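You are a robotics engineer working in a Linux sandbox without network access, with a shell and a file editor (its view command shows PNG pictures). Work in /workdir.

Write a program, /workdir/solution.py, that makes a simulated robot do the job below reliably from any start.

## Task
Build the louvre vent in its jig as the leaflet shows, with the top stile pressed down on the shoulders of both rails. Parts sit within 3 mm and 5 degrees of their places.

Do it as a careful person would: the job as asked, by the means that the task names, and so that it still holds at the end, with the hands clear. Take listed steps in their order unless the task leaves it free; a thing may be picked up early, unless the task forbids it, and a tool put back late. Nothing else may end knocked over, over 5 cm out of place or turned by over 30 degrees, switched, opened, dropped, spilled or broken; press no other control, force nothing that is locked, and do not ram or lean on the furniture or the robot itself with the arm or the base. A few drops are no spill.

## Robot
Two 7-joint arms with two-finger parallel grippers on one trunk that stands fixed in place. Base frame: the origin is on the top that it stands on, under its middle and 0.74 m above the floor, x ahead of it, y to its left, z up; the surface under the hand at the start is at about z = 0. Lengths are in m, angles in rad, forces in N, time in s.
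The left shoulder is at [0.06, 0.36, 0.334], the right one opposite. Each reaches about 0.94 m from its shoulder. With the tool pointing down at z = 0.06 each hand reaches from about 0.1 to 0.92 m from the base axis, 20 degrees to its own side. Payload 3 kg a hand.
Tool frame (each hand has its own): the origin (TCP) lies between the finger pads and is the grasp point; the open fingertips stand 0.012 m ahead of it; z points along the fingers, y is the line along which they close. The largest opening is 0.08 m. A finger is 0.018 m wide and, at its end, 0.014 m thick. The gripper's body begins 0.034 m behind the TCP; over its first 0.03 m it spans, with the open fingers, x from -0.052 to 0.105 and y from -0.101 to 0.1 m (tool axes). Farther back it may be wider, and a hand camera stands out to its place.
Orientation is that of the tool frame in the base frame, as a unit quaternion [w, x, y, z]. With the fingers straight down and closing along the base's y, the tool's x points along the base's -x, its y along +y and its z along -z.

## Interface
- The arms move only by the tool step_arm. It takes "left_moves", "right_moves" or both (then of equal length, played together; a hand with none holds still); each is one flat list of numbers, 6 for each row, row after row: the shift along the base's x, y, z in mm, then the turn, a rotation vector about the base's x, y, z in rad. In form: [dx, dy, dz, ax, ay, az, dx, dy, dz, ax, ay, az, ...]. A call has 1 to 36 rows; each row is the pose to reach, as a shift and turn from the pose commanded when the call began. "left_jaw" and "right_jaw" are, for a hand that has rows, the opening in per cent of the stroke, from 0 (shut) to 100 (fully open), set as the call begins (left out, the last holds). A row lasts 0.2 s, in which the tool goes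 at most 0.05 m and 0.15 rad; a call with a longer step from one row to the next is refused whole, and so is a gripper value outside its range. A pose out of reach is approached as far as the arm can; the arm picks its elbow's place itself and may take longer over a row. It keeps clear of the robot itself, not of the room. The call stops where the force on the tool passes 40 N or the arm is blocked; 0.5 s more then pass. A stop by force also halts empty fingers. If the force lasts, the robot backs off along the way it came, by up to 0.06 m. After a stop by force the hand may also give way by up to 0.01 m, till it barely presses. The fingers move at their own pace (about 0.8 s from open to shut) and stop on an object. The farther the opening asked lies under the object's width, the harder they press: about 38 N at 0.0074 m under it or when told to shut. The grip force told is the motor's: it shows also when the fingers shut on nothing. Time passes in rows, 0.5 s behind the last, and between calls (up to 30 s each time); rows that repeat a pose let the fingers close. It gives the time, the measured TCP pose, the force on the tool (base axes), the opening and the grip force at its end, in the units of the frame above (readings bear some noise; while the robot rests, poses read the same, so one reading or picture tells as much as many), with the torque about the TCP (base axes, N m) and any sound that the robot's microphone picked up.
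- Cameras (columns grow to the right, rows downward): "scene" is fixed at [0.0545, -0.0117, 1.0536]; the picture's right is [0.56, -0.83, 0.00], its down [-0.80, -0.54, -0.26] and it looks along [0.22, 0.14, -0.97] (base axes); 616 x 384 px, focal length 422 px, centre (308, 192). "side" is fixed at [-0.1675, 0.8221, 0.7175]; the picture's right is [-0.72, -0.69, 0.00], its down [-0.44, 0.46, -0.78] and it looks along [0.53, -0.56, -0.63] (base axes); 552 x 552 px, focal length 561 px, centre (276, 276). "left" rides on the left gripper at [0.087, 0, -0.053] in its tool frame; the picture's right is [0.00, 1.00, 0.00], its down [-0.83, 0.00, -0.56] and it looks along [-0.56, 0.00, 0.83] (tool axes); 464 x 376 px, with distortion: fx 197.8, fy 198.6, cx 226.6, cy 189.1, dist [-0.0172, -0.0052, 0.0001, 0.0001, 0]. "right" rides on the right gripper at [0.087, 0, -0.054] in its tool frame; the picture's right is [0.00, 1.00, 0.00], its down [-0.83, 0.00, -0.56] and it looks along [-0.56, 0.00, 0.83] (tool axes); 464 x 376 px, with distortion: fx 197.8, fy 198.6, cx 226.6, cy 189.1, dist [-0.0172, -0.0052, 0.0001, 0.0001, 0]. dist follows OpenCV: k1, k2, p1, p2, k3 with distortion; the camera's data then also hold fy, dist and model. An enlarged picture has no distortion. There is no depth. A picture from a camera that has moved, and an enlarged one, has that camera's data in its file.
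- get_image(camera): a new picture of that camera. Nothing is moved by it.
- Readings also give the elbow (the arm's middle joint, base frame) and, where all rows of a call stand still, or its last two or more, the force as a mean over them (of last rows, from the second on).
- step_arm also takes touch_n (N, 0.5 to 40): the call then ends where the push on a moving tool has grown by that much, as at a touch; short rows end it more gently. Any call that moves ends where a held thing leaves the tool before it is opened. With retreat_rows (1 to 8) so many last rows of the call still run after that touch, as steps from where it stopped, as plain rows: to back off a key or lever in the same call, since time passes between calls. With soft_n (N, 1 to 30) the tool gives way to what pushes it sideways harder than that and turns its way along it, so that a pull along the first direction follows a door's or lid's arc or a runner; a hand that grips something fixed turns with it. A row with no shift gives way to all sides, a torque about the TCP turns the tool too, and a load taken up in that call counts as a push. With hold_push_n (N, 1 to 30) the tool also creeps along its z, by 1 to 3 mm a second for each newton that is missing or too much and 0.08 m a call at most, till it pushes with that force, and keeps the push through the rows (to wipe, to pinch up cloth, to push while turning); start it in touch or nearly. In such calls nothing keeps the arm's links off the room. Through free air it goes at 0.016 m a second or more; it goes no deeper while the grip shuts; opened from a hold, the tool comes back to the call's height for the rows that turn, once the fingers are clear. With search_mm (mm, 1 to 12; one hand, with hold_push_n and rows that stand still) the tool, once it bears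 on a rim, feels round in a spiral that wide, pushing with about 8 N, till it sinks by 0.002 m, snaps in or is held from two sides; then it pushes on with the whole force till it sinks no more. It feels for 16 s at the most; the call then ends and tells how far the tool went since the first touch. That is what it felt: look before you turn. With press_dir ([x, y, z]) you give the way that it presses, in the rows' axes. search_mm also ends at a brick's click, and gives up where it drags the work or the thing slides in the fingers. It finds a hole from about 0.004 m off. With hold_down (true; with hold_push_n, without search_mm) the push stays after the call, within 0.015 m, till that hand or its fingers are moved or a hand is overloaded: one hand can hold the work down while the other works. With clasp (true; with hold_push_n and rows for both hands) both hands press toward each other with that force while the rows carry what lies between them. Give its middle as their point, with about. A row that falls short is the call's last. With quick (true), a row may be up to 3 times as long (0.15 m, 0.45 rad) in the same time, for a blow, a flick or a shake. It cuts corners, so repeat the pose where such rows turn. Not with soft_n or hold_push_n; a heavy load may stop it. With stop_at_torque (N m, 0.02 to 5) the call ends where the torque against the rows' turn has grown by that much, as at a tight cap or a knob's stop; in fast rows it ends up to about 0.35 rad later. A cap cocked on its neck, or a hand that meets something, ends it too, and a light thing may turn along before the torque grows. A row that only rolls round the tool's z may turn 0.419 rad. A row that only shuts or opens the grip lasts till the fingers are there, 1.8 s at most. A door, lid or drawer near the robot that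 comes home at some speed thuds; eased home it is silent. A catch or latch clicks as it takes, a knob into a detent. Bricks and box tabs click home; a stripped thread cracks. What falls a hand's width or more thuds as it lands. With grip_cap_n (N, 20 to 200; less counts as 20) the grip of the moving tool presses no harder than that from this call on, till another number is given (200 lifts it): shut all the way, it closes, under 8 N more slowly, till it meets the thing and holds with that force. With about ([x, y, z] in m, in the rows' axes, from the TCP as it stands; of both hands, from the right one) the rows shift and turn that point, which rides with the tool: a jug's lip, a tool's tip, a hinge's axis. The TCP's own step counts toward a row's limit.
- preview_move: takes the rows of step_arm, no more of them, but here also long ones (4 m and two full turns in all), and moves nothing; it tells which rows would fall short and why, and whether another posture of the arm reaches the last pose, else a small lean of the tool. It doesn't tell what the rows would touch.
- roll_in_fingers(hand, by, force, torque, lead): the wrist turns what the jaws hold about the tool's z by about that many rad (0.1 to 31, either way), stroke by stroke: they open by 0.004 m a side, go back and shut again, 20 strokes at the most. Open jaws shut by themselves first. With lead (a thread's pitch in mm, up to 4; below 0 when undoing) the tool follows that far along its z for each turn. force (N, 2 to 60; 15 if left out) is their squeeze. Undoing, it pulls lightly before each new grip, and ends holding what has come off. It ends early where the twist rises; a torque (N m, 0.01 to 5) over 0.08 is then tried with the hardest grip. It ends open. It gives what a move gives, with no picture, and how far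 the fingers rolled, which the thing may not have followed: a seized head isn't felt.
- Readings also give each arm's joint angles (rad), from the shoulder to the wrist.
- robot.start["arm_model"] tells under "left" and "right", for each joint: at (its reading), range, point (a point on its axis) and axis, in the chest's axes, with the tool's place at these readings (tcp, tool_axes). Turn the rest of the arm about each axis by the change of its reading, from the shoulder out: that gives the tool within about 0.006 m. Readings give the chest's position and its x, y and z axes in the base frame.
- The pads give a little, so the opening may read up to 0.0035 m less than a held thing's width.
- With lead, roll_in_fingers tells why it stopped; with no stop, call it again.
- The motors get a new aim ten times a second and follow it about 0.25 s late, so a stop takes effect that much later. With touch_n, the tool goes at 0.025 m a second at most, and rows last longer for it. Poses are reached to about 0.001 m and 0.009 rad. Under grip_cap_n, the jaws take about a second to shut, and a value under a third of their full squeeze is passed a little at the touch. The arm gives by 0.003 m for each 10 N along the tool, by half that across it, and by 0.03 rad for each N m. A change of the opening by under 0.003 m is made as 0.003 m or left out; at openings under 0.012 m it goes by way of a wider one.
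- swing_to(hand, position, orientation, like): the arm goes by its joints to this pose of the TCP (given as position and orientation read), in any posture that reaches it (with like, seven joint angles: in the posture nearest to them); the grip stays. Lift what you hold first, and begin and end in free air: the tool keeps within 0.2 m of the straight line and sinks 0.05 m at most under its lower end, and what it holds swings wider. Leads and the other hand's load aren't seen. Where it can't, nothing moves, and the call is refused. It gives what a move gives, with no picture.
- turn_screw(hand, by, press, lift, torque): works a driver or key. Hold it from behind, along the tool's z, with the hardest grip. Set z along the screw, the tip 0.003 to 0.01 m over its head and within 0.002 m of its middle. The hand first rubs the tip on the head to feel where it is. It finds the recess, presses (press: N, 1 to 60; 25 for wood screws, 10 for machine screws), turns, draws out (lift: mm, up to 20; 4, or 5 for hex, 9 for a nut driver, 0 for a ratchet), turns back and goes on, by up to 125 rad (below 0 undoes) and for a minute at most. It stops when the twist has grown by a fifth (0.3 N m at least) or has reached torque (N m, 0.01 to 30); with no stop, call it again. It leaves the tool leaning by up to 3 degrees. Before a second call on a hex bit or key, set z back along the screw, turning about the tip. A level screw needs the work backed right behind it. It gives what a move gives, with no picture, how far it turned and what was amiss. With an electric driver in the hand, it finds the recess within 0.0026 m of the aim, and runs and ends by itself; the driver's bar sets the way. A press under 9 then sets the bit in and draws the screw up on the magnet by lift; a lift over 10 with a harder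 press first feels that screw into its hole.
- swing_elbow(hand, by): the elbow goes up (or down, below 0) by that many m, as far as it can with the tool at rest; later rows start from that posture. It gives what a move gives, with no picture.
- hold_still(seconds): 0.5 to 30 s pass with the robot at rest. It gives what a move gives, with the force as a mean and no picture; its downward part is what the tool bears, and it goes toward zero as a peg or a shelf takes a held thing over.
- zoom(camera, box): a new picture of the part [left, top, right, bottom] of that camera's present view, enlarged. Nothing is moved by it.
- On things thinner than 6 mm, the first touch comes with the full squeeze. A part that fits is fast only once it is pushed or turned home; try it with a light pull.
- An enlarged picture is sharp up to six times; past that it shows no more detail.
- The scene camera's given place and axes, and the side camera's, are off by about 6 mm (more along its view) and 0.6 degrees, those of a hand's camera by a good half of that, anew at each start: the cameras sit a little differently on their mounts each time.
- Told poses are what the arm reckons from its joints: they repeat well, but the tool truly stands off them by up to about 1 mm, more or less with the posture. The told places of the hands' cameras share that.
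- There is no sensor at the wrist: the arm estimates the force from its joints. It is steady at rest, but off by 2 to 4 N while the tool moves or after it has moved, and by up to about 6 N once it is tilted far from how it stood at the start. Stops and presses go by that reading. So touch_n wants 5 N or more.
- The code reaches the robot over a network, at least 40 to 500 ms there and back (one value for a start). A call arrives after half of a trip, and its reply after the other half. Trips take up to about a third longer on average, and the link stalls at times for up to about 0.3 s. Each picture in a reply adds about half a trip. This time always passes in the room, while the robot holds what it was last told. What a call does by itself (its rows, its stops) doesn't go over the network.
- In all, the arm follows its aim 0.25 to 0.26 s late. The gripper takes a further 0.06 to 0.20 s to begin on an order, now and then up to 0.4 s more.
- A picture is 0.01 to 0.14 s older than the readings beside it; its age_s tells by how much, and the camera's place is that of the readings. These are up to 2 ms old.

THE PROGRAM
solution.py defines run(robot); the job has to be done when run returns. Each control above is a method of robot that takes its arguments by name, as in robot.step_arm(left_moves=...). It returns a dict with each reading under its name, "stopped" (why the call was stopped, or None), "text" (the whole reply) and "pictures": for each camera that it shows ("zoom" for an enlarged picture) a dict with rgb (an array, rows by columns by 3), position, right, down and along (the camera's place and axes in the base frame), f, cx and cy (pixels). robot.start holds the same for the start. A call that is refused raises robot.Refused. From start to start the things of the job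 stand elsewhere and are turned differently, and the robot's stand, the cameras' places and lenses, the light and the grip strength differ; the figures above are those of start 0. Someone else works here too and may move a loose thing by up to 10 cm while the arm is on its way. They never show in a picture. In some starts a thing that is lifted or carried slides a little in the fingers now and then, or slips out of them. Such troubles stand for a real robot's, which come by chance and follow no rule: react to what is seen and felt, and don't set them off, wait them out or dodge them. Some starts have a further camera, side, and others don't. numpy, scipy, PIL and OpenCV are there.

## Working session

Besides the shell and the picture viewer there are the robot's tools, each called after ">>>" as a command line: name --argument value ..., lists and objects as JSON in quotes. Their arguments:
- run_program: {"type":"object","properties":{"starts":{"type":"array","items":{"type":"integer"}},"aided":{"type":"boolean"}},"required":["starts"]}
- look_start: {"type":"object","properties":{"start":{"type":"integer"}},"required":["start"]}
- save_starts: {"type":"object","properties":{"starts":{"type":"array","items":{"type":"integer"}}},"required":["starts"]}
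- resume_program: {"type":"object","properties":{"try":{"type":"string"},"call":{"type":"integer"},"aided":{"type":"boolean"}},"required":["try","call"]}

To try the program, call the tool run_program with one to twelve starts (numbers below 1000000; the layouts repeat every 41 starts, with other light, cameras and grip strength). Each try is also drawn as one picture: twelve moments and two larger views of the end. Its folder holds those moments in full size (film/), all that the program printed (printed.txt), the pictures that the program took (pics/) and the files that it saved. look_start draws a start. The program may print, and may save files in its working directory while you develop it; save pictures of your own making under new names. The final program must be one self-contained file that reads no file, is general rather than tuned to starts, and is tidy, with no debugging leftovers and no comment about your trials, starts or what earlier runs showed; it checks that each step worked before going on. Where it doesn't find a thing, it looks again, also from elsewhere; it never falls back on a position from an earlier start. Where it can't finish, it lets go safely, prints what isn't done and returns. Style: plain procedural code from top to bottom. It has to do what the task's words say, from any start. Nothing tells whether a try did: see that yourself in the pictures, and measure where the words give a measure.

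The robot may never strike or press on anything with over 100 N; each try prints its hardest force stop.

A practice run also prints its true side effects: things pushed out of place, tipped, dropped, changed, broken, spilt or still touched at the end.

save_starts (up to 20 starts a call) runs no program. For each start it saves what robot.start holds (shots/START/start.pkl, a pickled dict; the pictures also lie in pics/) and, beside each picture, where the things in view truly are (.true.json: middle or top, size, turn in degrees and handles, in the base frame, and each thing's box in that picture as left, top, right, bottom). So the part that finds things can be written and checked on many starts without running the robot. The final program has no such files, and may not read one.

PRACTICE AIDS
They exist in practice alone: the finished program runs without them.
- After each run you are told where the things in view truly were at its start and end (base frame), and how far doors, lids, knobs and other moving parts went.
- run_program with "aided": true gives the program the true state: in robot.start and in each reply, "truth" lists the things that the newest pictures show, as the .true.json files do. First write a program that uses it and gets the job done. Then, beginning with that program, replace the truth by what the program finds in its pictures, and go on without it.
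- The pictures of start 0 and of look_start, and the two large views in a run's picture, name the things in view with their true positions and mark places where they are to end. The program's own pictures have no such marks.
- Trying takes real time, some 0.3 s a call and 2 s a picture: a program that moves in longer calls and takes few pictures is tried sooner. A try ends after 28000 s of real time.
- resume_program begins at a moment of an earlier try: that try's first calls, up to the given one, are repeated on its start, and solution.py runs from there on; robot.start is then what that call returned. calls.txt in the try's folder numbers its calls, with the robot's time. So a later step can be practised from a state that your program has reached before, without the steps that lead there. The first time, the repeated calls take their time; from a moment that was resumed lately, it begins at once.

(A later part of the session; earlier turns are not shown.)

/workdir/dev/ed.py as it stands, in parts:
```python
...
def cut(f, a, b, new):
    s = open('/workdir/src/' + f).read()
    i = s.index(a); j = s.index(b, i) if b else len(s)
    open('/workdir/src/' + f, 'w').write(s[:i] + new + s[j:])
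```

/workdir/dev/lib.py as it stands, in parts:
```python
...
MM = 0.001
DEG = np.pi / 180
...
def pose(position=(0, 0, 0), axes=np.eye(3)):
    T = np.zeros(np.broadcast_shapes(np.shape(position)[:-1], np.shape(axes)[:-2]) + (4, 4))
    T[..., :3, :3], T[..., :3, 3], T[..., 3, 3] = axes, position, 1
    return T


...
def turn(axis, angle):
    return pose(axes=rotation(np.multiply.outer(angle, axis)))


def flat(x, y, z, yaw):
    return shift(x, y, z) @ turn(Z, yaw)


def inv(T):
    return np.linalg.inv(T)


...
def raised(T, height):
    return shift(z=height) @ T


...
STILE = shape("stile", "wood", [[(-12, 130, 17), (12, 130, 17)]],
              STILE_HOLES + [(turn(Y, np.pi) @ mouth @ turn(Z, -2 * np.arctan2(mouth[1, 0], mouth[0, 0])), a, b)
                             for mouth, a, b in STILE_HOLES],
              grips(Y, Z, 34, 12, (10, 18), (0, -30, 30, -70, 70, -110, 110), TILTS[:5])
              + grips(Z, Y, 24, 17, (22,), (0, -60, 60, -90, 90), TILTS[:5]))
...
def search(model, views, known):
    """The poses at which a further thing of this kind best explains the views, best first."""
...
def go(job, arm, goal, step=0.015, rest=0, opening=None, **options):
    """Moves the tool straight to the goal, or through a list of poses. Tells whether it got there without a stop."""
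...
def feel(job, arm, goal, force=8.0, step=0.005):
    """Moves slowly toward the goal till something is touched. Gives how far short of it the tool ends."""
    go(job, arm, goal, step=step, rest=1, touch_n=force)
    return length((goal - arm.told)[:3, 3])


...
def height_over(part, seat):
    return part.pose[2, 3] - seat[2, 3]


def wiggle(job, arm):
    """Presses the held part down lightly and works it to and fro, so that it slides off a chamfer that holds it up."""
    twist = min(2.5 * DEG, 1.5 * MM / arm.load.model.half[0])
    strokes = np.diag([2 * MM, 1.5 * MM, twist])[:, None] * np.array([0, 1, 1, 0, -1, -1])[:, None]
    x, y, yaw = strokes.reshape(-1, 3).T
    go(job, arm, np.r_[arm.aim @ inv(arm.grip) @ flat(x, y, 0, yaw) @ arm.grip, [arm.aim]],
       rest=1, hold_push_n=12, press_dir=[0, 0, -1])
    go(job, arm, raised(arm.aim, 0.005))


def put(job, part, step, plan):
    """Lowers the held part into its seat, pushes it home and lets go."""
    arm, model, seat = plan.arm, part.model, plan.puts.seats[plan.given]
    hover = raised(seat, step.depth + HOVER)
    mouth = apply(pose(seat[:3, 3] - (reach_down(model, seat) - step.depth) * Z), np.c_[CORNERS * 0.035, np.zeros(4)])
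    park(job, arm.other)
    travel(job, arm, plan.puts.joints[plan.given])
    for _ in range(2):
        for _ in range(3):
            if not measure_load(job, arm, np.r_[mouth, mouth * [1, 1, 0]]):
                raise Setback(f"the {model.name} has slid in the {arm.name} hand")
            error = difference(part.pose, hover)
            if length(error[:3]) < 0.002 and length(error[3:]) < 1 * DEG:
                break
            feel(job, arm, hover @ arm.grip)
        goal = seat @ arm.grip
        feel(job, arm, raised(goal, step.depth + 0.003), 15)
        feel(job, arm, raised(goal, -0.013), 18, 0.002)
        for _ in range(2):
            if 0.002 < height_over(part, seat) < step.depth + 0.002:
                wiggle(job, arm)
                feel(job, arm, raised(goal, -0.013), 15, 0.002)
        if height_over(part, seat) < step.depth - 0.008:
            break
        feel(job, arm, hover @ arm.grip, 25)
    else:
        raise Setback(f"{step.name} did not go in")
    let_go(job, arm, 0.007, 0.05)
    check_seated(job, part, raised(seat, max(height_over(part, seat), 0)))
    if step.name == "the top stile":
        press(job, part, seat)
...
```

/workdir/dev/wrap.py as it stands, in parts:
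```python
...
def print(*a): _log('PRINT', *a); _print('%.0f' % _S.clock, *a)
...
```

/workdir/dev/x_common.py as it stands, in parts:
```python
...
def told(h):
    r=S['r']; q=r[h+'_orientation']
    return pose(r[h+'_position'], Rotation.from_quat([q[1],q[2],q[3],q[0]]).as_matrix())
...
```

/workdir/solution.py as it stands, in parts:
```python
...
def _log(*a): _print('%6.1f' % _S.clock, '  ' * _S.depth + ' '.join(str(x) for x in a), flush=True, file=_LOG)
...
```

```bash
cd /workdir; for s in 87 80 59; do echo == $s; grep -E "stile|INJECT|PRINT|wiggle|STOP" runs/040_start$s/log.txt | grep -v work_views | grep -v found | cut -c1-150 | head -60; done
```

```text
== 87
 102.2 study stile
 138.4   measure stile f011 out 0.51 sides 0.73 merit 254 [411.7   6.6  12.9] up [0. 0. 1.] 
 138.4   fit study stile f012 out 0.51 sides 0.72 n 183 merit 220 d [ 0. -0.  0.] [ 0.  0. -0.] 
 138.4   fit study stile f013 out 0.95 sides 0.95 n 170 merit 317 d [-0.  0. -0.] [ 0.  0. -0.] 
 138.4   fit study stile f014 out 0.68 sides 0.71 n 172 merit 180 d [0. 0. 0.] [-0.  0. -0.] 
 138.4 INJECT after study
 138.4 pick left stile at [411.6   6.7  12.9] grip [ 0.  0. 14.] z[ 0.  0. -1.] y[ 0. -1.  0.] cost 2.3
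 149.2   fit look_again stile f015 out 0.90 sides 0.90 n 100 merit 122 d [-0.4  0.9 -0.2] [ 0.  -0.  -0.1] 
 159.2   fit measure_load stile f016 out 0.48 sides 0.89 n 173 merit 197 d [ 0.2 -0.9 -0.9] [-0.2 -0.   0.1] 
 159.2   fit measure_load stile f017 out 0.97 sides 0.97 n 192 merit 272 d [ 0.3 -0.7 -0.9] [-0.1 -0.   0.1] 
 159.2   fit measure_load stile f018 out 0.71 sides 0.91 n 158 merit 177 d [ 0.1 -0.9 -1. ] [-0.3 -0.   0.1] 
 159.2 put left the bottom stile cost 1.1
 162.7   fit measure_load stile f019 out 0.97 sides 0.97 n 163 merit 253 d [0.1 0.  0. ] [-0.  0. -0.] 
 162.7   fit measure_load stile f020 out 0.42 sides 0.71 n 161 merit 156 d [-0.  -0.3  0.2] [-0.2 -0.  -0. ] 
 162.7   fit measure_load stile f021 out 0.94 sides 0.94 n 146 merit 189 d [ 0.  -0.2  0. ] [-0.2 -0.  -0. ] 
 166.7   fit measure_load stile f022 out 0.98 sides 0.98 n 201 merit 268 d [0.4 0.5 0.4] [ 0.3 -0.   0. ] 
 166.7   fit measure_load stile f023 out 0.35 sides 0.73 n 217 merit 175 d [ 0.4 -0.2  0.4] [ 0.1 -0.   0.1] 
 166.7   fit measure_load stile f024 out 0.91 sides 0.93 n 184 merit 200 d [0.4 0.  0.5] [ 0.1 -0.   0.1] 
 175.8   fit check_seated stile f025 out 0.98 sides 0.98 n 234 merit 311 d [-0.1 -0.2 -0.3] [ 0.   0.2 -0.1] 
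 175.8   fit check_seated stile f026 out 0.51 sides 0.83 n 248 merit 232 d [-0.1 -0.5 -0.2] [-0.1  0.2 -0.1] 
 175.8   fit check_seated stile f027 out 0.96 sides 0.96 n 208 merit 244 d [-0.  -0.5 -0.3] [-0.1  0.1 -0.1] 
 565.9 study stile
 571.4   measure stile f072 out 0.72 sides 0.78 merit 221 [ 512.2 -113.7   11.9] up [-0.  0.  1.] 
 571.4   fit study stile f073 out 0.72 sides 0.78 n 114 merit 192 d [ 0.  0. -0.] [-0.  0.  0.] 
 571.4   fit study stile f074 out 0.53 sides 0.71 n 100 merit 156 d [-0.  0.  0.] [0. 0. 0.] 
 571.4   fit study stile f075 out 0.97 sides 0.97 n 110 merit 278 d [ 0. -0. -0.] [-0.  0. -0.] 
 571.4 drag left stile [-38.3  92.4   0. ] cost 7.8
 602.3   fit look_again stile f076 out 0.97 sides 0.97 n 103 merit 163 d [-0.6  0.2  0.1] [-0.  -0.1 -0.1] 
 632.0 study stile
 641.0   measure stile f077 out 0.99 sides 0.99 merit 372 [472.7   8.2  11.7] up [-0. -0.  1.] 
 641.0   fit study stile f078 out 0.99 sides 0.99 n 206 merit 324 d [ 0.  0. -0.] [-0. -0. -0.] 
 641.0   fit study stile f079 out 0.47 sides 0.78 n 211 merit 228 d [-0.  -0.1 -0. ] [ 0. -0. -0.] 
 641.0   fit study stile f080 out 0.56 sides 0.77 n 223 merit 231 d [ 0.  -0.2 -0. ] [-0. -0. -0.] 
 641.0 pick left stile at [472.7   8.2  11.7] grip [ 0.  0. 14.] z[ 0.  0. -1.] y[ 0. -1.  0.] cost 2.4
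 651.5   fit look_again stile f081 out 0.87 sides 0.95 n 100 merit 148 d [0.2 0.7 0.1] [-0. -0.  0.] 
 661.1   fit measure_load stile f082 out 0.98 sides 0.98 n 183 merit 233 d [ 0.3  0.3 -0.1] [ 0.1 -0.   0.4] 
 661.1   fit measure_load stile f083 out 0.42 sides 0.85 n 198 merit 187 d [ 0.5 -0.  -0. ] [-0.1 -0.   0.4] 
 661.1   fit measure_load stile f084 out 0.48 sides 0.90 n 167 merit 196 d [0.  0.3 0.1] [-0.2 -0.   0.4] 
 661.1 put left the top stile cost 0.6
 669.2   fit measure_load stile f085 out 0.97 sides 0.97 n 150 merit 223 d [ 0.2 -0.6  0.1] [-0.  0.  0.] 
 669.2   fit measure_load stile f086 out 0.42 sides 0.87 n 158 merit 177 d [ 0.2 -0.8  0.1] [-0. -0. -0.] 
 669.2   fit measure_load stile f087 out 0.50 sides 0.89 n 141 merit 187 d [ 0.2 -0.6  0.1] [-0.1  0.   0. ] 
 672.6   fit measure_load stile f088 out 0.97 sides 0.97 n 190 merit 256 d [ 0.1 -0.2 -0.1] [-0.   0.   0.2] 
 672.6   fit measure_load stile f089 out 0.69 sides 0.91 n 205 merit 215 d [ 0.2 -0.5 -0. ] [-0.1  0.   0.2] 
 672.6   fit measure_load stile f090 out 0.90 sides 0.93 n 168 merit 216 d [-0.1 -0.2 -0. ] [-0.2  0.   0.2] 
 683.4   fit check_seated stile f091 out 0.97 sides 0.97 n 222 merit 274 d [0.1 0.2 0.1] [-0.1  0.   0.2] 
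 683.4   fit check_seated stile f092 out 0.81 sides 0.89 n 238 merit 215 d [0.2 0.1 0.2] [-0.1  0.1  0.2] 
 683.4   fit check_seated stile f093 out 0.92 sides 0.92 n 205 merit 222 d [-0.   0.1 -0. ] [-0.1  0.1  0.2] 
 683.4   press stile proud 0.1
 703.6     fit check_seated stile f094 out 0.91 sides 0.91 n 143 merit 187 d [ 0.1 -0.3  0.1] [ 0.1 -0.   0. ] 
 703.6     fit check_seated stile f095 out 0.77 sides 0.84 n 132 merit 119 d [ 0.1 -0.1 -0.1] [0.3 0.1 0. ] 
 703.6     fit check_seated stile f096 out 0.59 sides 0.68 n 151 merit 120 d [ 0.1 -0.2  0.3] [0.1 0.  0. ] 
 707.0 PRINT The vent is built.
 707.0 PRINT cpu 184 s real 1016 s calls 354
== 80
 120.5 study stile
 160.0   measure stile f011 out 0.48 sides 0.75 merit 255 [367.7 -26.4  12.4] up [0. 0. 1.] 
 160.0   fit study stile f012 out 0.48 sides 0.75 n 147 merit 222 d [0. 0. 0.] [ 0.  0. -0.] 
 160.0   fit study stile f013 out 0.66 sides 0.70 n 134 merit 170 d [ 0.  -0.1 -0. ] [0. 0. 0.] 
 160.0   fit study stile f014 out 0.97 sides 0.97 n 155 merit 327 d [-0. -0. -0.] [-0.  0. -0.] 
 160.0 INJECT after study
 160.0 pick right stile at [361.2  33.3  12.4] grip [ 0.  0. 14.] z[ 0.  0. -1.] y[0. 1. 0.] cost 2.5
 170.4   fit look_again stile f015 out 0.87 sides 0.91 n 98 merit 134 d [ 0.7 -1.  -0.2] [ 0.   0.  -0.1] 
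 181.9   fit measure_load stile f016 out 0.41 sides 0.87 n 149 merit 198 d [-0.4  0.1 -0.6] [ 0.2  0.  -0. ] 
 181.9   fit measure_load stile f017 out 0.98 sides 0.98 n 142 merit 234 d [-0.5  0.1 -0.8] [0.2 0.  0.2] 
 181.9   fit measure_load stile f018 out 0.50 sides 0.79 n 172 merit 163 d [-0.6  0.1 -0.5] [0.2 0.  0.2] 
 181.9 put right the bottom stile cost 1.1
 187.0   fit measure_load stile f019 out 0.98 sides 0.98 n 143 merit 241 d [0.1 0.2 0.1] [-0.1 -0.   0.2] 
 187.0   fit measure_load stile f020 out 0.47 sides 0.88 n 135 merit 197 d [0.2 0.2 0.1] [-0.1  0.   0.1] 
 187.0   fit measure_load stile f021 out 0.41 sides 0.85 n 153 merit 200 d [0.1 0.2 0.1] [-0.  -0.   0.1] 
 192.1   fit measure_load stile f022 out 0.98 sides 0.98 n 140 merit 232 d [-0.7 -0.   0.1] [-0.1  0.   0. ] 
 192.1   fit measure_load stile f023 out 0.54 sides 0.89 n 131 merit 192 d [-0.7 -0.   0.1] [0.1 0.  0.1] 
 192.1   fit measure_load stile f024 out 0.42 sides 0.85 n 147 merit 199 d [-0.7 -0.1  0.2] [0. 0. 0.] 
 203.4   fit check_seated stile f025 out 0.97 sides 0.97 n 148 merit 267 d [-0.4 -0.1 -0.5] [ 0.1 -0.   0. ] 
 203.4   fit check_seated stile f026 out 0.80 sides 0.94 n 130 merit 218 d [-0.4 -0.2 -0.4] [-0.2  0.   0. ] 
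 203.4   fit check_seated stile f027 out 0.44 sides 0.84 n 174 merit 232 d [-0.4  0.  -0.5] [0.1 0.  0. ] 
 319.5   STOP stopped in row 9 (left hand): the held thing left the tool; the commanded pose is now the measured one gaps 0.0 0.0407
 319.5 PRINT the slat slipped out of the left hand
 372.0 PRINT the slat did not come up
 603.3   STOP stopped (right hand): the held thing left the tool; the commanded pose is now the measured one gaps 0.0351 0.0
 603.3 PRINT the rail slipped out of the right hand
 814.3 study stile
 822.0   measure stile f078 out 0.53 sides 0.75 merit 251 [436.3 -12.3  12.1] up [0. 0. 1.] 
 822.0   fit study stile f079 out 0.53 sides 0.75 n 167 merit 218 d [0. 0. 0.] [ 0.  0. -0.] 
 822.0   fit study stile f080 out 0.98 sides 0.98 n 161 merit 303 d [-0. -0. -0.] [ 0.  0. -0.] 
 822.0   fit study stile f081 out 0.69 sides 0.73 n 150 merit 182 d [-0.  0.  0.] [ 0.  0. -0.] 
 822.0 pick left stile at [438.4 -42.2  12.1] grip [110.    0.   15.9] z[-0.3  0.  -1. ] y[ 0. -1.  0.] cost 9.3
 843.9   fit look_again stile f082 out 0.97 sides 0.97 n 146 merit 186 d [-0.9 -0.1 -0.2] [-0.  -0.   0.1] 
 855.5   fit measure_load stile f083 out 0.98 sides 0.98 n 308 merit 360 d [ 0.5 -0.5  0. ] [ 0.  -0.   0.3] 
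 855.5   fit measure_load stile f084 out 0.47 sides 0.70 n 271 merit 208 d [ 0.8 -1.   0.2] [ 0.1 -0.   0.4] 
 855.5   fit measure_load stile f085 out 0.41 sides 0.75 n 279 merit 204 d [ 0.4 -1.6  0.4] [-0.  -0.   0.4] 
 855.5 hand_over left stile grip [-30.   0.   6.] z[ 0.  0. -1.] y[0. 1. 0.] cost 6.6
 870.4   fit measure_load stile f086 out 0.99 sides 0.99 n 292 merit 320 d [ 0.4 -0.1  0.2] [-0.1  0.1  0.5] 
 870.4   fit measure_load stile f087 out 0.44 sides 0.75 n 244 merit 182 d [ 0.6 -0.1  0.1] [-0.1  0.1  0.5] 
 870.4   fit measure_load stile f088 out 0.60 sides 0.74 n 273 merit 165 d [ 0.2  0.3 -0. ] [-0.   0.1  0.5] 
 890.3 put right the top stile cost 1.1
 895.4   fit measure_load stile f089 out 0.93 sides 0.93 n 189 merit 179 d [-0.5 -1.  -0.5] [-0.2 -0.   0.4] 
 895.4   fit measure_load stile f090 out 0.50 sides 0.62 n 180 merit 130 d [ 0.6 -0.9  0. ] [ 0.2  0.  -0.3] 
 895.4   fit measure_load stile f091 out 0.44 sides 0.69 n 210 merit 118 d [-0.6 -0.2 -0.4] [-0.2 -0.   0.5] 
 900.6   fit measure_load stile f092 out 0.97 sides 0.97 n 155 merit 224 d [-0.9  1.7  0.3] [ 0.  -0.   0.2] 
 900.6   fit measure_load stile f093 out 0.50 sides 0.88 n 146 merit 162 d [-0.5  1.9  0.4] [ 0.3  0.  -0.1] 
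 900.6   fit measure_load stile f094 out 0.47 sides 0.70 n 163 merit 140 d [-0.9  2.2  0.5] [ 0.1 -0.   0.2] 
 913.2   fit check_seated stile f095 out 0.96 sides 0.96 n 181 merit 260 d [ 0.3 -0.9  0.2] [-0.1  0.1  0.1] 
 913.2   fit check_seated stile f096 out 0.60 sides 0.85 n 168 merit 189 d [ 0.4 -0.6  0.2] [0.1 0.  0. ] 
 913.2   fit check_seated stile f097 out 0.52 sides 0.81 n 169 merit 182 d [ 0.3 -0.5  0.2] [0.1 0.  0.1] 
 913.2   press stile proud 0.5
 938.0     fit check_seated stile f098 out 0.89 sides 0.89 n 138 merit 179 d [ 0.2  0.5 -0. ] [-0.1 -0.   0.1] 
 938.0     fit check_seated stile f099 out 0.62 sides 0.81 n 110 merit 103 d [-0.   0.2 -0.3] [-0. -0. -0.] 
 938.0     fit check_seated stile f100 out 0.37 sides 0.65 n 157 merit 137 d [ 0.1  0.4 -0.2] [ 0. -0. -0.] 
 944.1 PRINT The vent is built.
 944.1 PRINT cpu 181 s real 1326 s calls 415
== 59
 128.4 study stile
 164.6   measure stile f011 out 0.46 sides 0.76 merit 231 [378.   -4.9  12.6] up [ 0. -0.  1.] 
 164.6   fit study stile f012 out 0.46 sides 0.76 n 245 merit 201 d [0. 0. 0.] [ 0. -0. -0.] 
 164.6   fit study stile f013 out 0.98 sides 0.98 n 237 merit 285 d [-0.  -0.3 -0. ] [-0.  0.  0.] 
 164.6   fit study stile f014 out 0.49 sides 0.66 n 251 merit 166 d [-0.  -0.1  0. ] [ 0. -0.  0.] 
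 164.6 INJECT after study
 164.6 pick right stile at [378.   -5.2  12.6] grip [ 0.  0. 14.] z[ 0.  0. -1.] y[0. 1. 0.] cost 1.4
 175.8   fit look_again stile f015 out 0.59 sides 0.87 n 100 merit 103 d [ 0.3 -0.2  0.3] [-0.3  0.1 -0.1] 
 186.8   fit measure_load stile f016 out 0.42 sides 0.83 n 176 merit 195 d [ 0.1  0.6 -0.7] [ 0.  -0.  -0.1] 
 186.8   fit measure_load stile f017 out 0.98 sides 0.98 n 160 merit 232 d [ 0.1  0.7 -0.8] [ 0.2 -0.  -0.1] 
 186.8   fit measure_load stile f018 out 0.44 sides 0.70 n 201 merit 151 d [ 0.2  0.7 -0.7] [ 0.  -0.  -0.1] 
 186.8 put right the bottom stile cost 1.1
 191.4   fit measure_load stile f019 out 0.98 sides 0.98 n 142 merit 232 d [ 0.3 -0.7 -0.2] [ 0.  0. -0.] 
 191.4   fit measure_load stile f020 out 0.95 sides 0.95 n 135 merit 190 d [ 0.2 -0.7 -0.2] [-0.1 -0.   0. ] 
 191.4   fit measure_load stile f021 out 0.41 sides 0.84 n 153 merit 192 d [ 0.3 -0.7 -0.2] [-0.1  0.  -0. ] 
 196.2   fit measure_load stile f022 out 0.97 sides 0.97 n 133 merit 213 d [-0.1  0.8 -2. ] [ 2.   0.  -0.1] 
 196.2   fit measure_load stile f023 out 0.94 sides 0.94 n 130 merit 182 d [-0.1  0.8 -3. ] [1.9 0.  0. ] 
 196.2   fit measure_load stile f024 out 0.42 sides 0.84 n 141 merit 180 d [-0.1  0.7 -1. ] [ 1.8  0.  -0.1] 
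 199.0   fit measure_load stile f025 out 0.98 sides 0.98 n 132 merit 208 d [ 0.1 -0.1  0. ] [-0.1  0.  -0. ] 
 199.0   fit measure_load stile f026 out 0.95 sides 0.95 n 125 merit 174 d [ 0.  -0.1  0.1] [-0.3  0.   0.1] 
 199.0   fit measure_load stile f027 out 0.42 sides 0.85 n 139 merit 175 d [ 0.1 -0.3 -0. ] [-0.2  0.  -0. ] 
 209.8   fit check_seated stile f028 out 0.97 sides 0.97 n 146 merit 243 d [-0.   0.3  0.1] [0.  0.  0.1] 
 209.8   fit check_seated stile f029 out 0.95 sides 0.95 n 130 merit 196 d [0.  0.3 0.1] [-0.   0.1  0.1] 
 209.8   fit check_seated stile f030 out 0.39 sides 0.82 n 173 merit 210 d [-0.1  0.3  0.1] [-0.1  0.1  0.1] 
 567.1   wiggle left
 574.9   wiggle left
 591.6   wiggle left
 599.3   wiggle left
 608.7 PRINT the rails did not go in
 713.0 study stile
 720.1   measure stile f080 out 0.50 sides 0.75 merit 254 [497.  -45.9  12. ] up [-0.  0.  1.] 
 720.1   fit study stile f081 out 0.50 sides 0.75 n 230 merit 221 d [-0. -0.  0.] [-0.  0. -0.] 
 720.1   fit study stile f082 out 0.60 sides 0.69 n 222 merit 183 d [ 0. -0.  0.] [-0.  0.  0.] 
 720.1   fit study stile f083 out 0.95 sides 0.95 n 227 merit 303 d [-0.   0.4 -0.1] [-0. -0. -0.] 
 720.1 drag right stile [-55.   0.   0.] cost 4.1
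 747.4   fit look_again stile f084 out 0.97 sides 0.97 n 97 merit 141 d [0.8 1.1 0.5] [ 0.  -0.1 -0.2] 
 776.8 study stile
 786.5   measure stile f085 out 0.99 sides 0.99 merit 342 [441.9 -14.1  12.1] up [-0.  0.  1.] 
 786.5   fit study stile f086 out 0.99 sides 0.99 n 219 merit 297 d [0. 0. 0.] [-0.  0.  0.] 
 786.5   fit study stile f087 out 0.51 sides 0.82 n 211 merit 218 d [ 0. -0.  0.] [0. 0. 0.] 
 786.5   fit study stile f088 out 0.63 sides 0.79 n 229 merit 223 d [-0. -0.  0.] [-0.  0. -0.] 
 786.5 pick right stile at [441.9 -14.   12.1] grip [ 0.  0. 14.] z[ 0.  0. -1.] y[0. 1. 0.] cost 1.3
 796.0   fit look_again stile f089 out 0.97 sides 0.97 n 100 merit 134 d [ 0.6 -0.5  0.3] [-0.3  0.  -0.1] 
 806.9   fit measure_load stile f090 out 0.97 sides 0.97 n 147 merit 218 d [-0.2  0.5 -0.5] [0. 0. 0.] 
 806.9   fit measure_load stile f091 out 0.94 sides 0.94 n 140 merit 180 d [-0.2  0.5 -0.5] [-0.1  0.   0. ] 
 806.9   fit measure_load stile f092 out 0.36 sides 0.76 n 166 merit 159 d [-0.2  0.9 -0.6] [-0.1  0.   0.1] 
 806.9 put right the top stile cost 0.7
 814.6   fit measure_load stile f093 out 0.98 sides 0.98 n 148 merit 212 d [ 0.4 -0.1  0.3] [ 0.1  0.  -0. ] 
 814.6   fit measure_load stile f094 out 0.63 sides 0.92 n 141 merit 174 d [ 0.4 -0.1  0.3] [-0.1  0.  -0. ] 
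 814.6   fit measure_load stile f095 out 0.80 sides 0.89 n 168 merit 164 d [0.4 0.  0.3] [-0.  0. -0.] 
 819.1   fit measure_load stile f096 out 0.98 sides 0.98 n 150 merit 240 d [0.2 0.2 0.1] [ 0.1  0.  -0.2] 
 819.1   fit measure_load stile f097 out 0.57 sides 0.91 n 142 merit 200 d [ 0.1  0.2 -0. ] [ 0.   0.  -0.1] 
 819.1   fit measure_load stile f098 out 0.65 sides 0.83 n 169 merit 190 d [0.3 0.2 0. ] [ 0.1  0.  -0.2] 
 832.0   fit check_seated stile f099 out 0.97 sides 0.97 n 171 merit 268 d [-0.1  0.6 -0.2] [-0.1  0.  -0.1] 
 832.0   fit check_seated stile f100 out 0.80 sides 0.92 n 154 merit 209 d [-0.1  0.7 -0.2] [-0.   0.  -0.1] 
 832.0   fit check_seated stile f101 out 0.68 sides 0.82 n 180 merit 204 d [-0.   0.6 -0.3] [-0.2  0.  -0.1] 
 832.0   press stile proud 0.1
 857.2     fit check_seated stile f102 out 0.96 sides 0.96 n 101 merit 151 d [0.6 0.2 0.7] [-0.2  0.1  0.1] 
 857.2     fit check_seated stile f103 out 0.77 sides 0.86 n 80 merit 96 d [0.6 0.2 0.8] [-0.1  0.   0.1] 
 857.2     fit check_seated stile f104 out 0.63 sides 0.81 n 108 merit 128 d [0.6 0.2 0.7] [-0.2  0.1  0. ] 
```

```bash
cd /workdir; awk '$1>505 && $1<650' runs/040_start59/log.txt | cut -c1-190; echo; awk '$1>310 && $1<400' runs/040_start80/log.txt | cut -c1-190
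```

```text
 506.9   fit measure_load rail f063 out 0.98 sides 0.98 n 239 merit 187 d [-0.1  0.8  1.2] [0.6 0.1 0.2] 
 506.9 hand_over right rail grip [  0.   0. -69.] z[0. 0. 1.] y[0. 1. 0.] cost 5.5
 529.3   fit measure_load rail f064 out 0.83 sides 0.83 n 373 merit 197 d [ 0.1 -1.8 -2.8] [-0.3 -0.7  0.5] 
 537.7   closed left gap 12.0 of 12.0
 550.3 put left the rails cost 0.4
 555.6   fit measure_load rail f065 out 0.97 sides 0.97 n 241 merit 182 d [-0.5  0.5  0.4] [-0.3  0.4 -0. ] 
 559.7   fit measure_load rail f066 out 0.88 sides 0.88 n 186 merit 109 d [ 0.  -2.4 -0.1] [-1.1  0.3 -0. ] 
 562.0   fit measure_load rail f067 out 0.93 sides 0.93 n 187 merit 122 d [-0.3  0.3  0.2] [ 0.2  0.3 -0. ] 
 567.1   feel left F 18 short 36.1 at [ 285.7 -110.9  182.6] force [-2.1  0.1 -0.4] load [ 285.7 -111.1  114.2]
 567.1   wiggle left
 574.9   feel left F 15 short 35.8 at [ 285.7 -111.3  182.3] force [-2.  -1.3 -0.4] load [ 285.7 -111.8  113.9]
 574.9   wiggle left
 582.5   feel left F 15 short 35.7 at [ 285.9 -111.7  182.2] force [-3.2 -1.3  0.6] load [ 286.  -112.3  113.8]
 584.2   fit measure_load rail f068 out 0.86 sides 0.86 n 184 merit 117 d [-0.3  1.7  1. ] [ 1.3  0.4 -0. ] 
 586.5   fit measure_load rail f069 out 0.87 sides 0.87 n 181 merit 116 d [-0.6  0.1 -0.6] [ 0.2  0.4 -0. ] 
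 591.6   feel left F 18 short 36.0 at [ 286.5 -110.1  182.1] force [-2.3 -0.7 -0.5] load [ 285.9 -109.8  114.1]
 591.6   wiggle left
 599.3   feel left F 15 short 35.9 at [ 286.1 -110.7  182. ] force [-0.7 -0.4 -1.2] load [ 285.6 -110.5  114. ]
 599.3   wiggle left
 606.9   feel left F 15 short 36.0 at [ 286.7 -110.4  182.1] force [-1.4 -1.7  0.7] load [ 286.4 -110.4  114.1]
 608.7 PRINT the rails did not go in
 608.7 put left the rails cost 0.7
 611.4   fit measure_load rail f070 out 0.96 sides 0.96 n 232 merit 164 d [-0.2  1.9 -0.2] [ 1.2  0.3 -0. ] 
 615.3   fit measure_load rail f071 out 0.89 sides 0.89 n 182 merit 122 d [-0.4 -0.6  0.3] [-0.2  0.3 -0. ] 
 622.8   feel left F 18 short 12.3 at [ 286.2 -111.3  158.3] force [-2.7 -0.9 -0.1] load [ 285.9 -111.7   90.3]
 627.4   fit check_seated rail f072 out 0.84 sides 0.84 n 242 merit 140 d [-0.1 -0.5 -0.9] [ 0.2  0.4 -0.4] 
 627.4 study rail
 632.1   SWING left off [-0.07, -0.0, 0.07, -0.0, -0.01, 0.01, -0.0]
 635.4   measure rail f073 out 0.96 sides 0.96 merit 264 [489.4 273.6  16.7] up [ 0.  1. -0.] 
 635.4 pick left rail at [489.4 273.6  16.7] grip [0. 1. 0.] z[ 0. -1.  0.] y[1. 0. 0.] cost 6.0
 641.0   SWING left off [0.09, 0.0, -0.09, -0.0, 0.02, 0.0, -0.01]
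 645.4   fit look_again rail f074 out 0.97 sides 0.97 n 112 merit 91 d [ 0.1 -0.   0.1] [-0.2 -0.  -0. ] 

 317.1   closed left gap 27.9 of 28.0
 319.5   STOP stopped in row 9 (left hand): the held thing left the tool; the commanded pose is now the measured one gaps 0.0 0.0407
 319.5 PRINT the slat slipped out of the left hand
 342.9 found (0 s) slat [ 318. -298.   84.] missing []
 342.9 pick left slat at [ 317.8 -297.7   84.4] grip [-4.  0. 71.] z[ 0.  0. -1.] y[ 0. -1.  0.] cost 1.9
 357.4   fit look_again slat f040 out 0.97 sides 0.97 n 139 merit 122 d [-0.6  0.5  0. ] [-0.3 -0.6  0.3] 
 365.6   closed left gap 6.1 of 6.0
 367.3   feel left F 25 short 59.8 at [ 313.  -294.3  155.6] force [-1.3 -1.8 -1.8] load [ 317.2 -297.3   84.7]
 372.0 PRINT the slat did not come up
 383.8 found (0 s) slat [ 318. -298.   83.] missing []
 383.8 pick left slat at [ 317.8 -297.5   83.4] grip [ 0.  0. 71.] z[ 0.  0. -1.] y[1. 0. 0.] cost 2.3
 392.0   fit look_again slat f041 out 0.95 sides 0.95 n 148 merit 102 d [-0.3 -0.7 -0.1] [ 0.2 -0.4 -0. ] 
 399.9   closed left gap 27.9 of 28.0
```

```bash
cd /workdir/runs/040_start59; python3 -c "
import cv2,numpy as np,glob
ims=[cv2.imread(glob.glob('f%03d_*.jpg'%k)[0]) for k in (66,69,71)]
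cv2.imwrite('/tmp/m59.png',cv2.resize(np.vstack(ims),None,fx=1.25,fy=1.25))"; grep -E "calibrated jig|check_seated stile f028" log.txt | cut -c1-330
```

```text
 128.4 calibrated jig [284.9   0.5   0. ] [array([ 3.3, -0.6,  1. , -0. , -1.3,  0.7]), array([-1.3, -3.7, -5.4,  2.1,  1.2,  1. ])] parked [array([-0.1, -0.1, -0.2,  0.9, -0.5, -2.2]), array([-0. , -0.1, -0.1, -1.1,  0.2, -1.5])]
 209.8   fit check_seated stile f028 out 0.97 sides 0.97 n 146 merit 243 d [-0.   0.3  0.1] [0.  0.  0.1] 
```

View /tmp/m59.png

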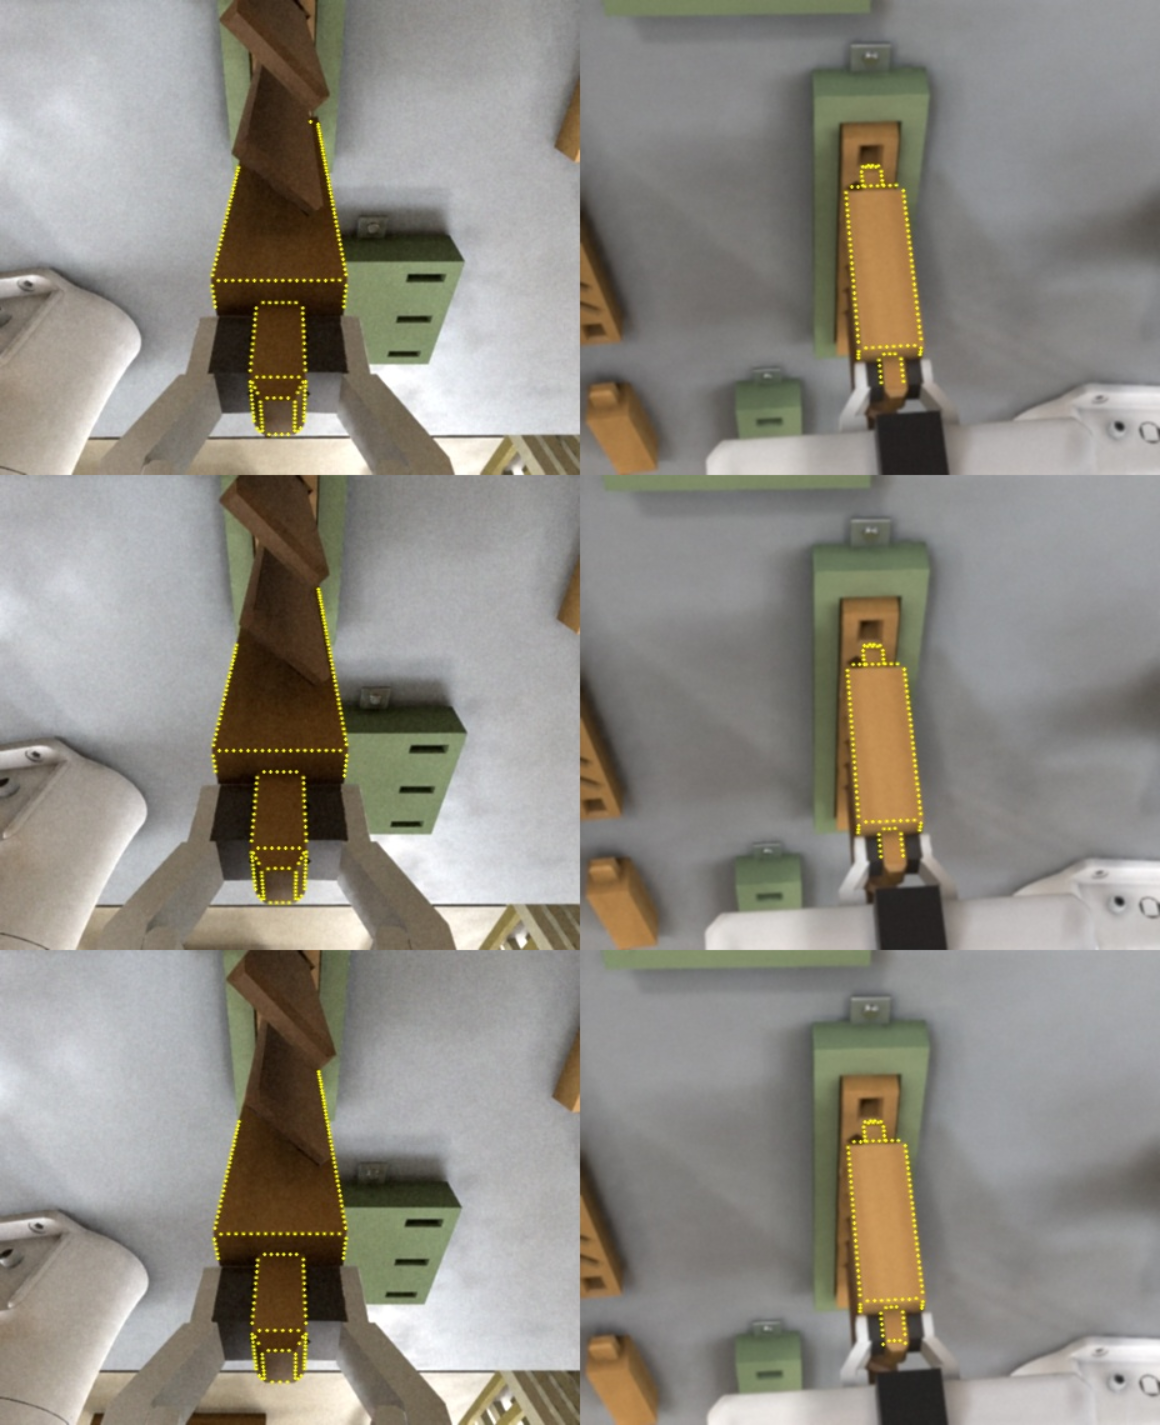

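```bash
cd /workdir; python3 - <<'EOF'
import glob,re
for f in sorted(glob.glob('runs/0[234]*_start*/log.txt')):
    if '039_' in f: continue
    L=open(f).read().split('\n'); put=None; seq=[]
    for i,l in enumerate(L):
        m=re.search(r'put (left|right) (.*) cost',l)
        if m: put=m.group(2)
        if ' wiggle ' in l:
            def z(s):
                m=re.search(r'load \[\s*\S+\s+\S+\s+([-\d.]+)',s); return m.group(1) if m else '?'
            nxt=[x for x in L[i+1:i+4] if 'feel' in x]
            print(f[5:18],put,z(L[i-1]),'->',z(nxt[0]) if nxt else '?')
EOF
```

```text
025_start66/l the bottom stile 28.6 -> 23.4
025_start67/l the bottom stile 28.4 -> 21.9
029_start71/l the bottom stile 28.2 -> 23.4
029_start74/l the bottom stile 27.6 -> 23.2
029_start80/l the bottom stile 30.9 -> 24.2
038_start87/l the bottom stile 31.6 -> 31.3
038_start87/l the bottom stile 31.3 -> 31.2
038_start87/l the bottom stile 31.9 -> 31.7
038_start87/l the bottom stile 31.7 -> 31.3
038_start87/l the bottom stile 32. -> 31.7
038_start87/l the bottom stile 31.7 -> 31.3
038_start87/l the bottom stile 32.3 -> 31.5
038_start87/l the bottom stile 31.5 -> 31.4
038_start87/l the bottom stile 32. -> 31.9
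038_start87/l the bottom stile 31.9 -> 31.3
038_start87/l the bottom stile 32. -> 31.8
038_start87/l the bottom stile 31.8 -> 31.2
038_start87/l the bottom stile 32. -> 31.6
038_start87/l the bottom stile 31.6 -> 31.3
038_start87/l the bottom stile 31.9 -> 31.4
038_start87/l the bottom stile 31.4 -> 31.5
038_start87/l the bottom stile 30.9 -> 30.6
038_start87/l the bottom stile 30.6 -> 30.5
038_start87/l the bottom stile 30.7 -> 30.4
038_start87/l the bottom stile 30.4 -> 30.1
038_start87/l the bottom stile 32.8 -> 32.
038_start87/l the bottom stile 32. -> 31.5
038_start87/l the bottom stile 32.6 -> 32.1
038_start87/l the bottom stile 32.1 -> 31.8
038_start87/l the bottom stile 29.6 -> 29.2
038_start87/l the bottom stile 29.2 -> 29.3
038_start87/l the bottom stile 29.4 -> 29.
038_start87/l the bottom stile 29. -> 28.5
038_start87/l the bottom stile 29.4 -> 28.8
038_start87/l the bottom stile 28.8 -> 28.5
038_start87/l the bottom stile 29.3 -> 28.9
038_start87/l the bottom stile 28.9 -> 28.8
038_start87/l the bottom stile 32. -> 31.7
038_start87/l the bottom stile 31.7 -> 31.6
038_start87/l the bottom stile 32. -> 31.8
038_start87/l the bottom stile 31.8 -> 31.5
038_start87/l the bottom stile 32. -> 32.
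038_start87/l the bottom stile 32. -> 31.7
038_start87/l the bottom stile 32. -> 31.4
038_start87/l the bottom stile 31.4 -> 31.2
038_start88/l the bottom stile 28.8 -> 23.4
038_start88/l the rails 114.1 -> 114.
038_start88/l the rails 114. -> 113.8
038_start89/l the bottom stile 27.4 -> 26.9
038_start89/l the bottom stile 26.9 -> 23.
038_start96/l the bottom stile 28.8 -> 23.2
040_start59/l the rails 114.2 -> 113.9
040_start59/l the rails 113.9 -> 113.8
040_start59/l the rails 114.1 -> 114.
040_start59/l the rails 114. -> 114.1
```

```bash
cd /workdir; n=$(grep -n "wiggle" runs/038_start88/log.txt | sed -n 2p | cut -d: -f1); sed -n "$((n-9)),$((n+12))p" runs/038_start88/log.txt | cut -c1-170; echo; python3 - <<'EOF'
import glob,re
import numpy as np
# change of the lean estimate between the high view and the hover view, per grip kind
for f in sorted(glob.glob('/workdir/runs/0[34]*_start*/log.txt')):
    L=open(f).read().split('\n'); grip=None
    for i,l in enumerate(L):
        m=re.search(r'(pick|hand_over) .*grip (.*) cost',l)
        if m: grip=m.group(2)
        if re.search(r'put (left|right) the rails',l):
            out=[]
            for x in L[i+1:i+12]:
                m=re.search(r'measure_load rail.*d (\[.*?\]) (\[.*?\])',x)
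                if m: out.append('%.1f'%float(m.group(2).strip('[]').split()[0]))
                if 'check_seated' in x or 'wiggle' in x or 'PRINT' in x: break
            if max(abs(float(v)) for v in out[1:]+['0'])>0.45: print(f[14:27],grip,out,'WIG' if 'wiggle' in x else '')
EOF
```

```text
 541.5 hand_over right rail grip [ 0.  0. 69.] z[ 0.  0. -1.] y[0. 1. 0.] cost 5.4
 559.3   fit measure_load rail f056 out 0.93 sides 0.93 n 396 merit 210 d [ 0.4 -0.4 -0.1] [-0.4 -0.3  0.2] 
 566.8   closed left gap 12.0 of 12.0
 578.2 put left the rails cost 0.5
 578.2   SWING left off [-0.06, -0.0, 0.06, 0.0, -0.01, -0.0, 0.01]
 583.8   fit measure_load rail f057 out 0.96 sides 0.96 n 195 merit 155 d [-0.1 -0.  -1.3] [ 0.2 -0.1  0. ] 
 587.3   fit measure_load rail f058 out 0.94 sides 0.94 n 214 merit 157 d [-0.4 -2.   1.1] [-1.4 -0.   0. ] 
 588.9   fit measure_load rail f059 out 0.96 sides 0.96 n 202 merit 149 d [-0.4 -0.5 -0.4] [-0.  -0.1  0. ] 
 593.2   feel left F 18 short 36.2 at [337.5  38.9 184.3] force [0.9 2.1 0.9] load [336.6  37.7 114.1]
 593.2   wiggle left
 600.3   feel left F 15 short 36.1 at [336.5  39.  184.2] force [0.3 0.3 0.8] load [335.7  37.7 114. ]
 600.3   wiggle left
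 607.3   feel left F 15 short 35.9 at [336.8  39.5 184. ] force [0.3 1.  0.4] load [336.2  38.2 113.8]
 609.0   fit measure_load rail f060 out 0.95 sides 0.95 n 219 merit 153 d [-0.7  2.1  0.4] [1.3 0.2 0. ] 
 610.6   fit measure_load rail f061 out 0.93 sides 0.93 n 218 merit 154 d [-0.4  0.2 -0. ] [0.4 0.1 0. ] 
 617.2   feel left F 18 short 12.5 at [336.3  38.7 160.2] force [-0.3  1.1  1.5] load [335.8  37.6  90.3]
 621.4   fit check_seated rail f062 out 0.94 sides 0.94 n 273 merit 177 d [-0.2 -0.7 -0.5] [ 0.  -0.1  0.5] 
 621.4 study rail
 629.2   measure rail f063 out 0.98 sides 0.98 merit 214 [439.  594.8  16.1] up [-0.  1. -0.] 
 629.2 pick left rail at [439.  594.8  16.1] grip [0. 1. 0.] z[ 0. -1.  0.] y[1. 0. 0.] cost 6.5
 634.0   SWING left off [0.06, 0.0, -0.05, -0.0, 0.03, 0.01, -0.02]
 637.5   fit look_again rail f064 out 0.95 sides 0.95 n 112 merit 80 d [-0.1 -0.2  0.6] [ 0.1 -0.1 -0. ] 

033_start41/l [ 0.  0. 69.] z[ 0.  0. -1.] y[0. 1. 0.] ['-0.3', '-0.9'] 
033_start49/l [  0.   0. -69.] z[0. 0. 1.] y[0. 1. 0.] ['-0.1', '-0.6'] 
033_start83/l [ 0.  0. 69.] z[ 0.  0. -1.] y[0. 1. 0.] ['0.2', '-0.9'] 
033_start84/l [  0.   0. -69.] z[0. 0. 1.] y[ 0. -1.  0.] ['-0.3', '-0.5'] 
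033_start86/l [  0.   0. -69.] z[0. 0. 1.] y[ 0. -1.  0.] ['-0.1', '0.7'] 
038_start101/ [  0.   0. -69.] z[0. 0. 1.] y[ 0. -1.  0.] ['-0.3', '-0.6'] 
038_start101/ [ 0.  0. 69.] z[ 0.  0. -1.] y[ 0. -1.  0.] ['-0.6', '0.5'] 
038_start88/l [ 0.  0. 69.] z[ 0.  0. -1.] y[0. 1. 0.] ['0.2', '-1.4', '-0.0'] WIG
038_start89/l [  0.   0. -69.] z[0. 0. 1.] y[0. 1. 0.] ['-0.1', '0.6'] 
038_start92/l [ 0.  0. 69.] z[ 0.  0. -1.] y[0. 1. 0.] ['-0.1', '-0.9', '0.2'] 
038_start93/l [ 0.  0. 69.] z[ 0.  0. -1.] y[0. 1. 0.] ['0.1', '-0.6'] 
038_start97/l [ 0.  0. 69.] z[ 0.  0. -1.] y[ 0. -1.  0.] ['-0.1', '-0.9'] 
038_start99/l [ 0.  0. 69.] z[ 0.  0. -1.] y[0. 1. 0.] ['-0.1', '-0.7'] 
039_start80/l [ 0.  0. 69.] z[ 0.  0. -1.] y[ 0. -1.  0.] ['-0.4', '-1.0', '0.7'] 
039_start87/l [  0.   0. -69.] z[0. 0. 1.] y[ 0. -1.  0.] ['-0.8', '0.6'] 
039_start93/l [ 0.  0. 69.] z[ 0.  0. -1.] y[ 0. -1.  0.] ['-0.4', '0.6'] 
040_start59/l [  0.   0. -69.] z[0. 0. 1.] y[0. 1. 0.] ['-0.3', '-1.1', '0.2'] WIG
040_start80/l [ 0.  0. 69.] z[ 0.  0. -1.] y[0. 1. 0.] ['-0.1', '0.5'] 
```

```bash
cd /workdir; python3 - <<'EOF'
import sys; sys.path.insert(0,'dev')
from ed import *
cut('i_job.py','def wiggle(job, arm):','def put(job','''def wiggle(job, arm):
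    """Presses the held stile down lightly and works it to and fro, so that it slides off a chamfer that holds it up."""
    strokes = np.diag([2 * MM, 1.5 * MM, 0.66 * DEG])[:, None] * np.array([0, 1, 1, 0, -1, -1])[:, None]
    x, y, yaw = strokes.reshape(-1, 3).T
    go(job, arm, np.r_[arm.aim @ inv(arm.grip) @ flat(x, y, 0, yaw) @ arm.grip, [arm.aim]],
       rest=1, hold_push_n=12, press_dir=[0, 0, -1])
    go(job, arm, raised(arm.aim, 0.005))


def lower(job, arm, seat, depth):
    """Lowers the held part into its seat.

    A slat or rail that meets the rim is tried to either side, the way that it can swing between the pads.
    """
    part, sideways = arm.load, np.cross(arm.told[:3, 1], Z)
    for offset in (0, 0.003, -0.003):
        goal = pose(offset * sideways) @ seat @ arm.grip
        feel(job, arm, raised(goal, depth + 0.003), 15)
        feel(job, arm, raised(goal, -0.013), 18, 0.002)
        if part.model is STILE or abs(height_over(part, seat) - depth) > 0.004:
            break
    for _ in range(2):
        if part.model is STILE and 0.002 < height_over(part, seat) < depth + 0.002:
            wiggle(job, arm)
            feel(job, arm, raised(goal, -0.013), 15, 0.002)


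''')
cut('i_job.py','''        goal = seat @ arm.grip
        feel(job, arm, raised(goal, step.depth + 0.003), 15)''','        if height_over(part, seat) < step.depth - 0.008:','''        lower(job, arm, seat, step.depth)
''')
EOF
sed -n '/^def put/,/^def check_seated/p' src/i_job.py; ./build.sh
cat > dev/inject.py <<'EOF'
_lower2 = lower
def lower(job, arm, seat, depth):
    part = arm.load
    if part.model is not STILE and not getattr(part, 'injected', 0):
        part.injected = 1; job.sign = -getattr(job, 'sign', 1)
        lever = arm.told[2, 3] - (part.pose[2, 3] - 0.079)
        arm.grip = arm.grip @ turn(Y, job.sign * 0.0048 / lever); _log('INJECT lean', job.sign * 0.0048 / lever / DEG)
    _lower2(job, arm, seat, depth)
EOF
cat dev/inject.py >> solution.py; python3 -m py_compile solution.py; awk 'length>120' dev/lib.py
```

```text
def put(job, part, step, plan):
    """Lowers the held part into its seat, pushes it home and lets go."""
    arm, model, seat = plan.arm, part.model, plan.puts.seats[plan.given]
    hover = raised(seat, step.depth + HOVER)
    mouth = apply(pose(seat[:3, 3] - (reach_down(model, seat) - step.depth) * Z), np.c_[CORNERS * 0.035, np.zeros(4)])
    park(job, arm.other)
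    travel(job, arm, plan.puts.joints[plan.given])
    for _ in range(2):
        for _ in range(3):
            if not measure_load(job, arm, np.r_[mouth, mouth * [1, 1, 0]]):
                raise Setback(f"the {model.name} has slid in the {arm.name} hand")
            error = difference(part.pose, hover)
            if length(error[:3]) < 0.002 and length(error[3:]) < 1 * DEG:
                break
            feel(job, arm, hover @ arm.grip)
        lower(job, arm, seat, step.depth)
        if height_over(part, seat) < step.depth - 0.008:
            break
        feel(job, arm, hover @ arm.grip, 25)
    else:
        raise Setback(f"{step.name} did not go in")
    let_go(job, arm, 0.007, 0.05)
    check_seated(job, part, raised(seat, max(height_over(part, seat), 0)))
    if step.name == "the top stile":
        press(job, part, seat)


def check_seated(job, part, place):
```

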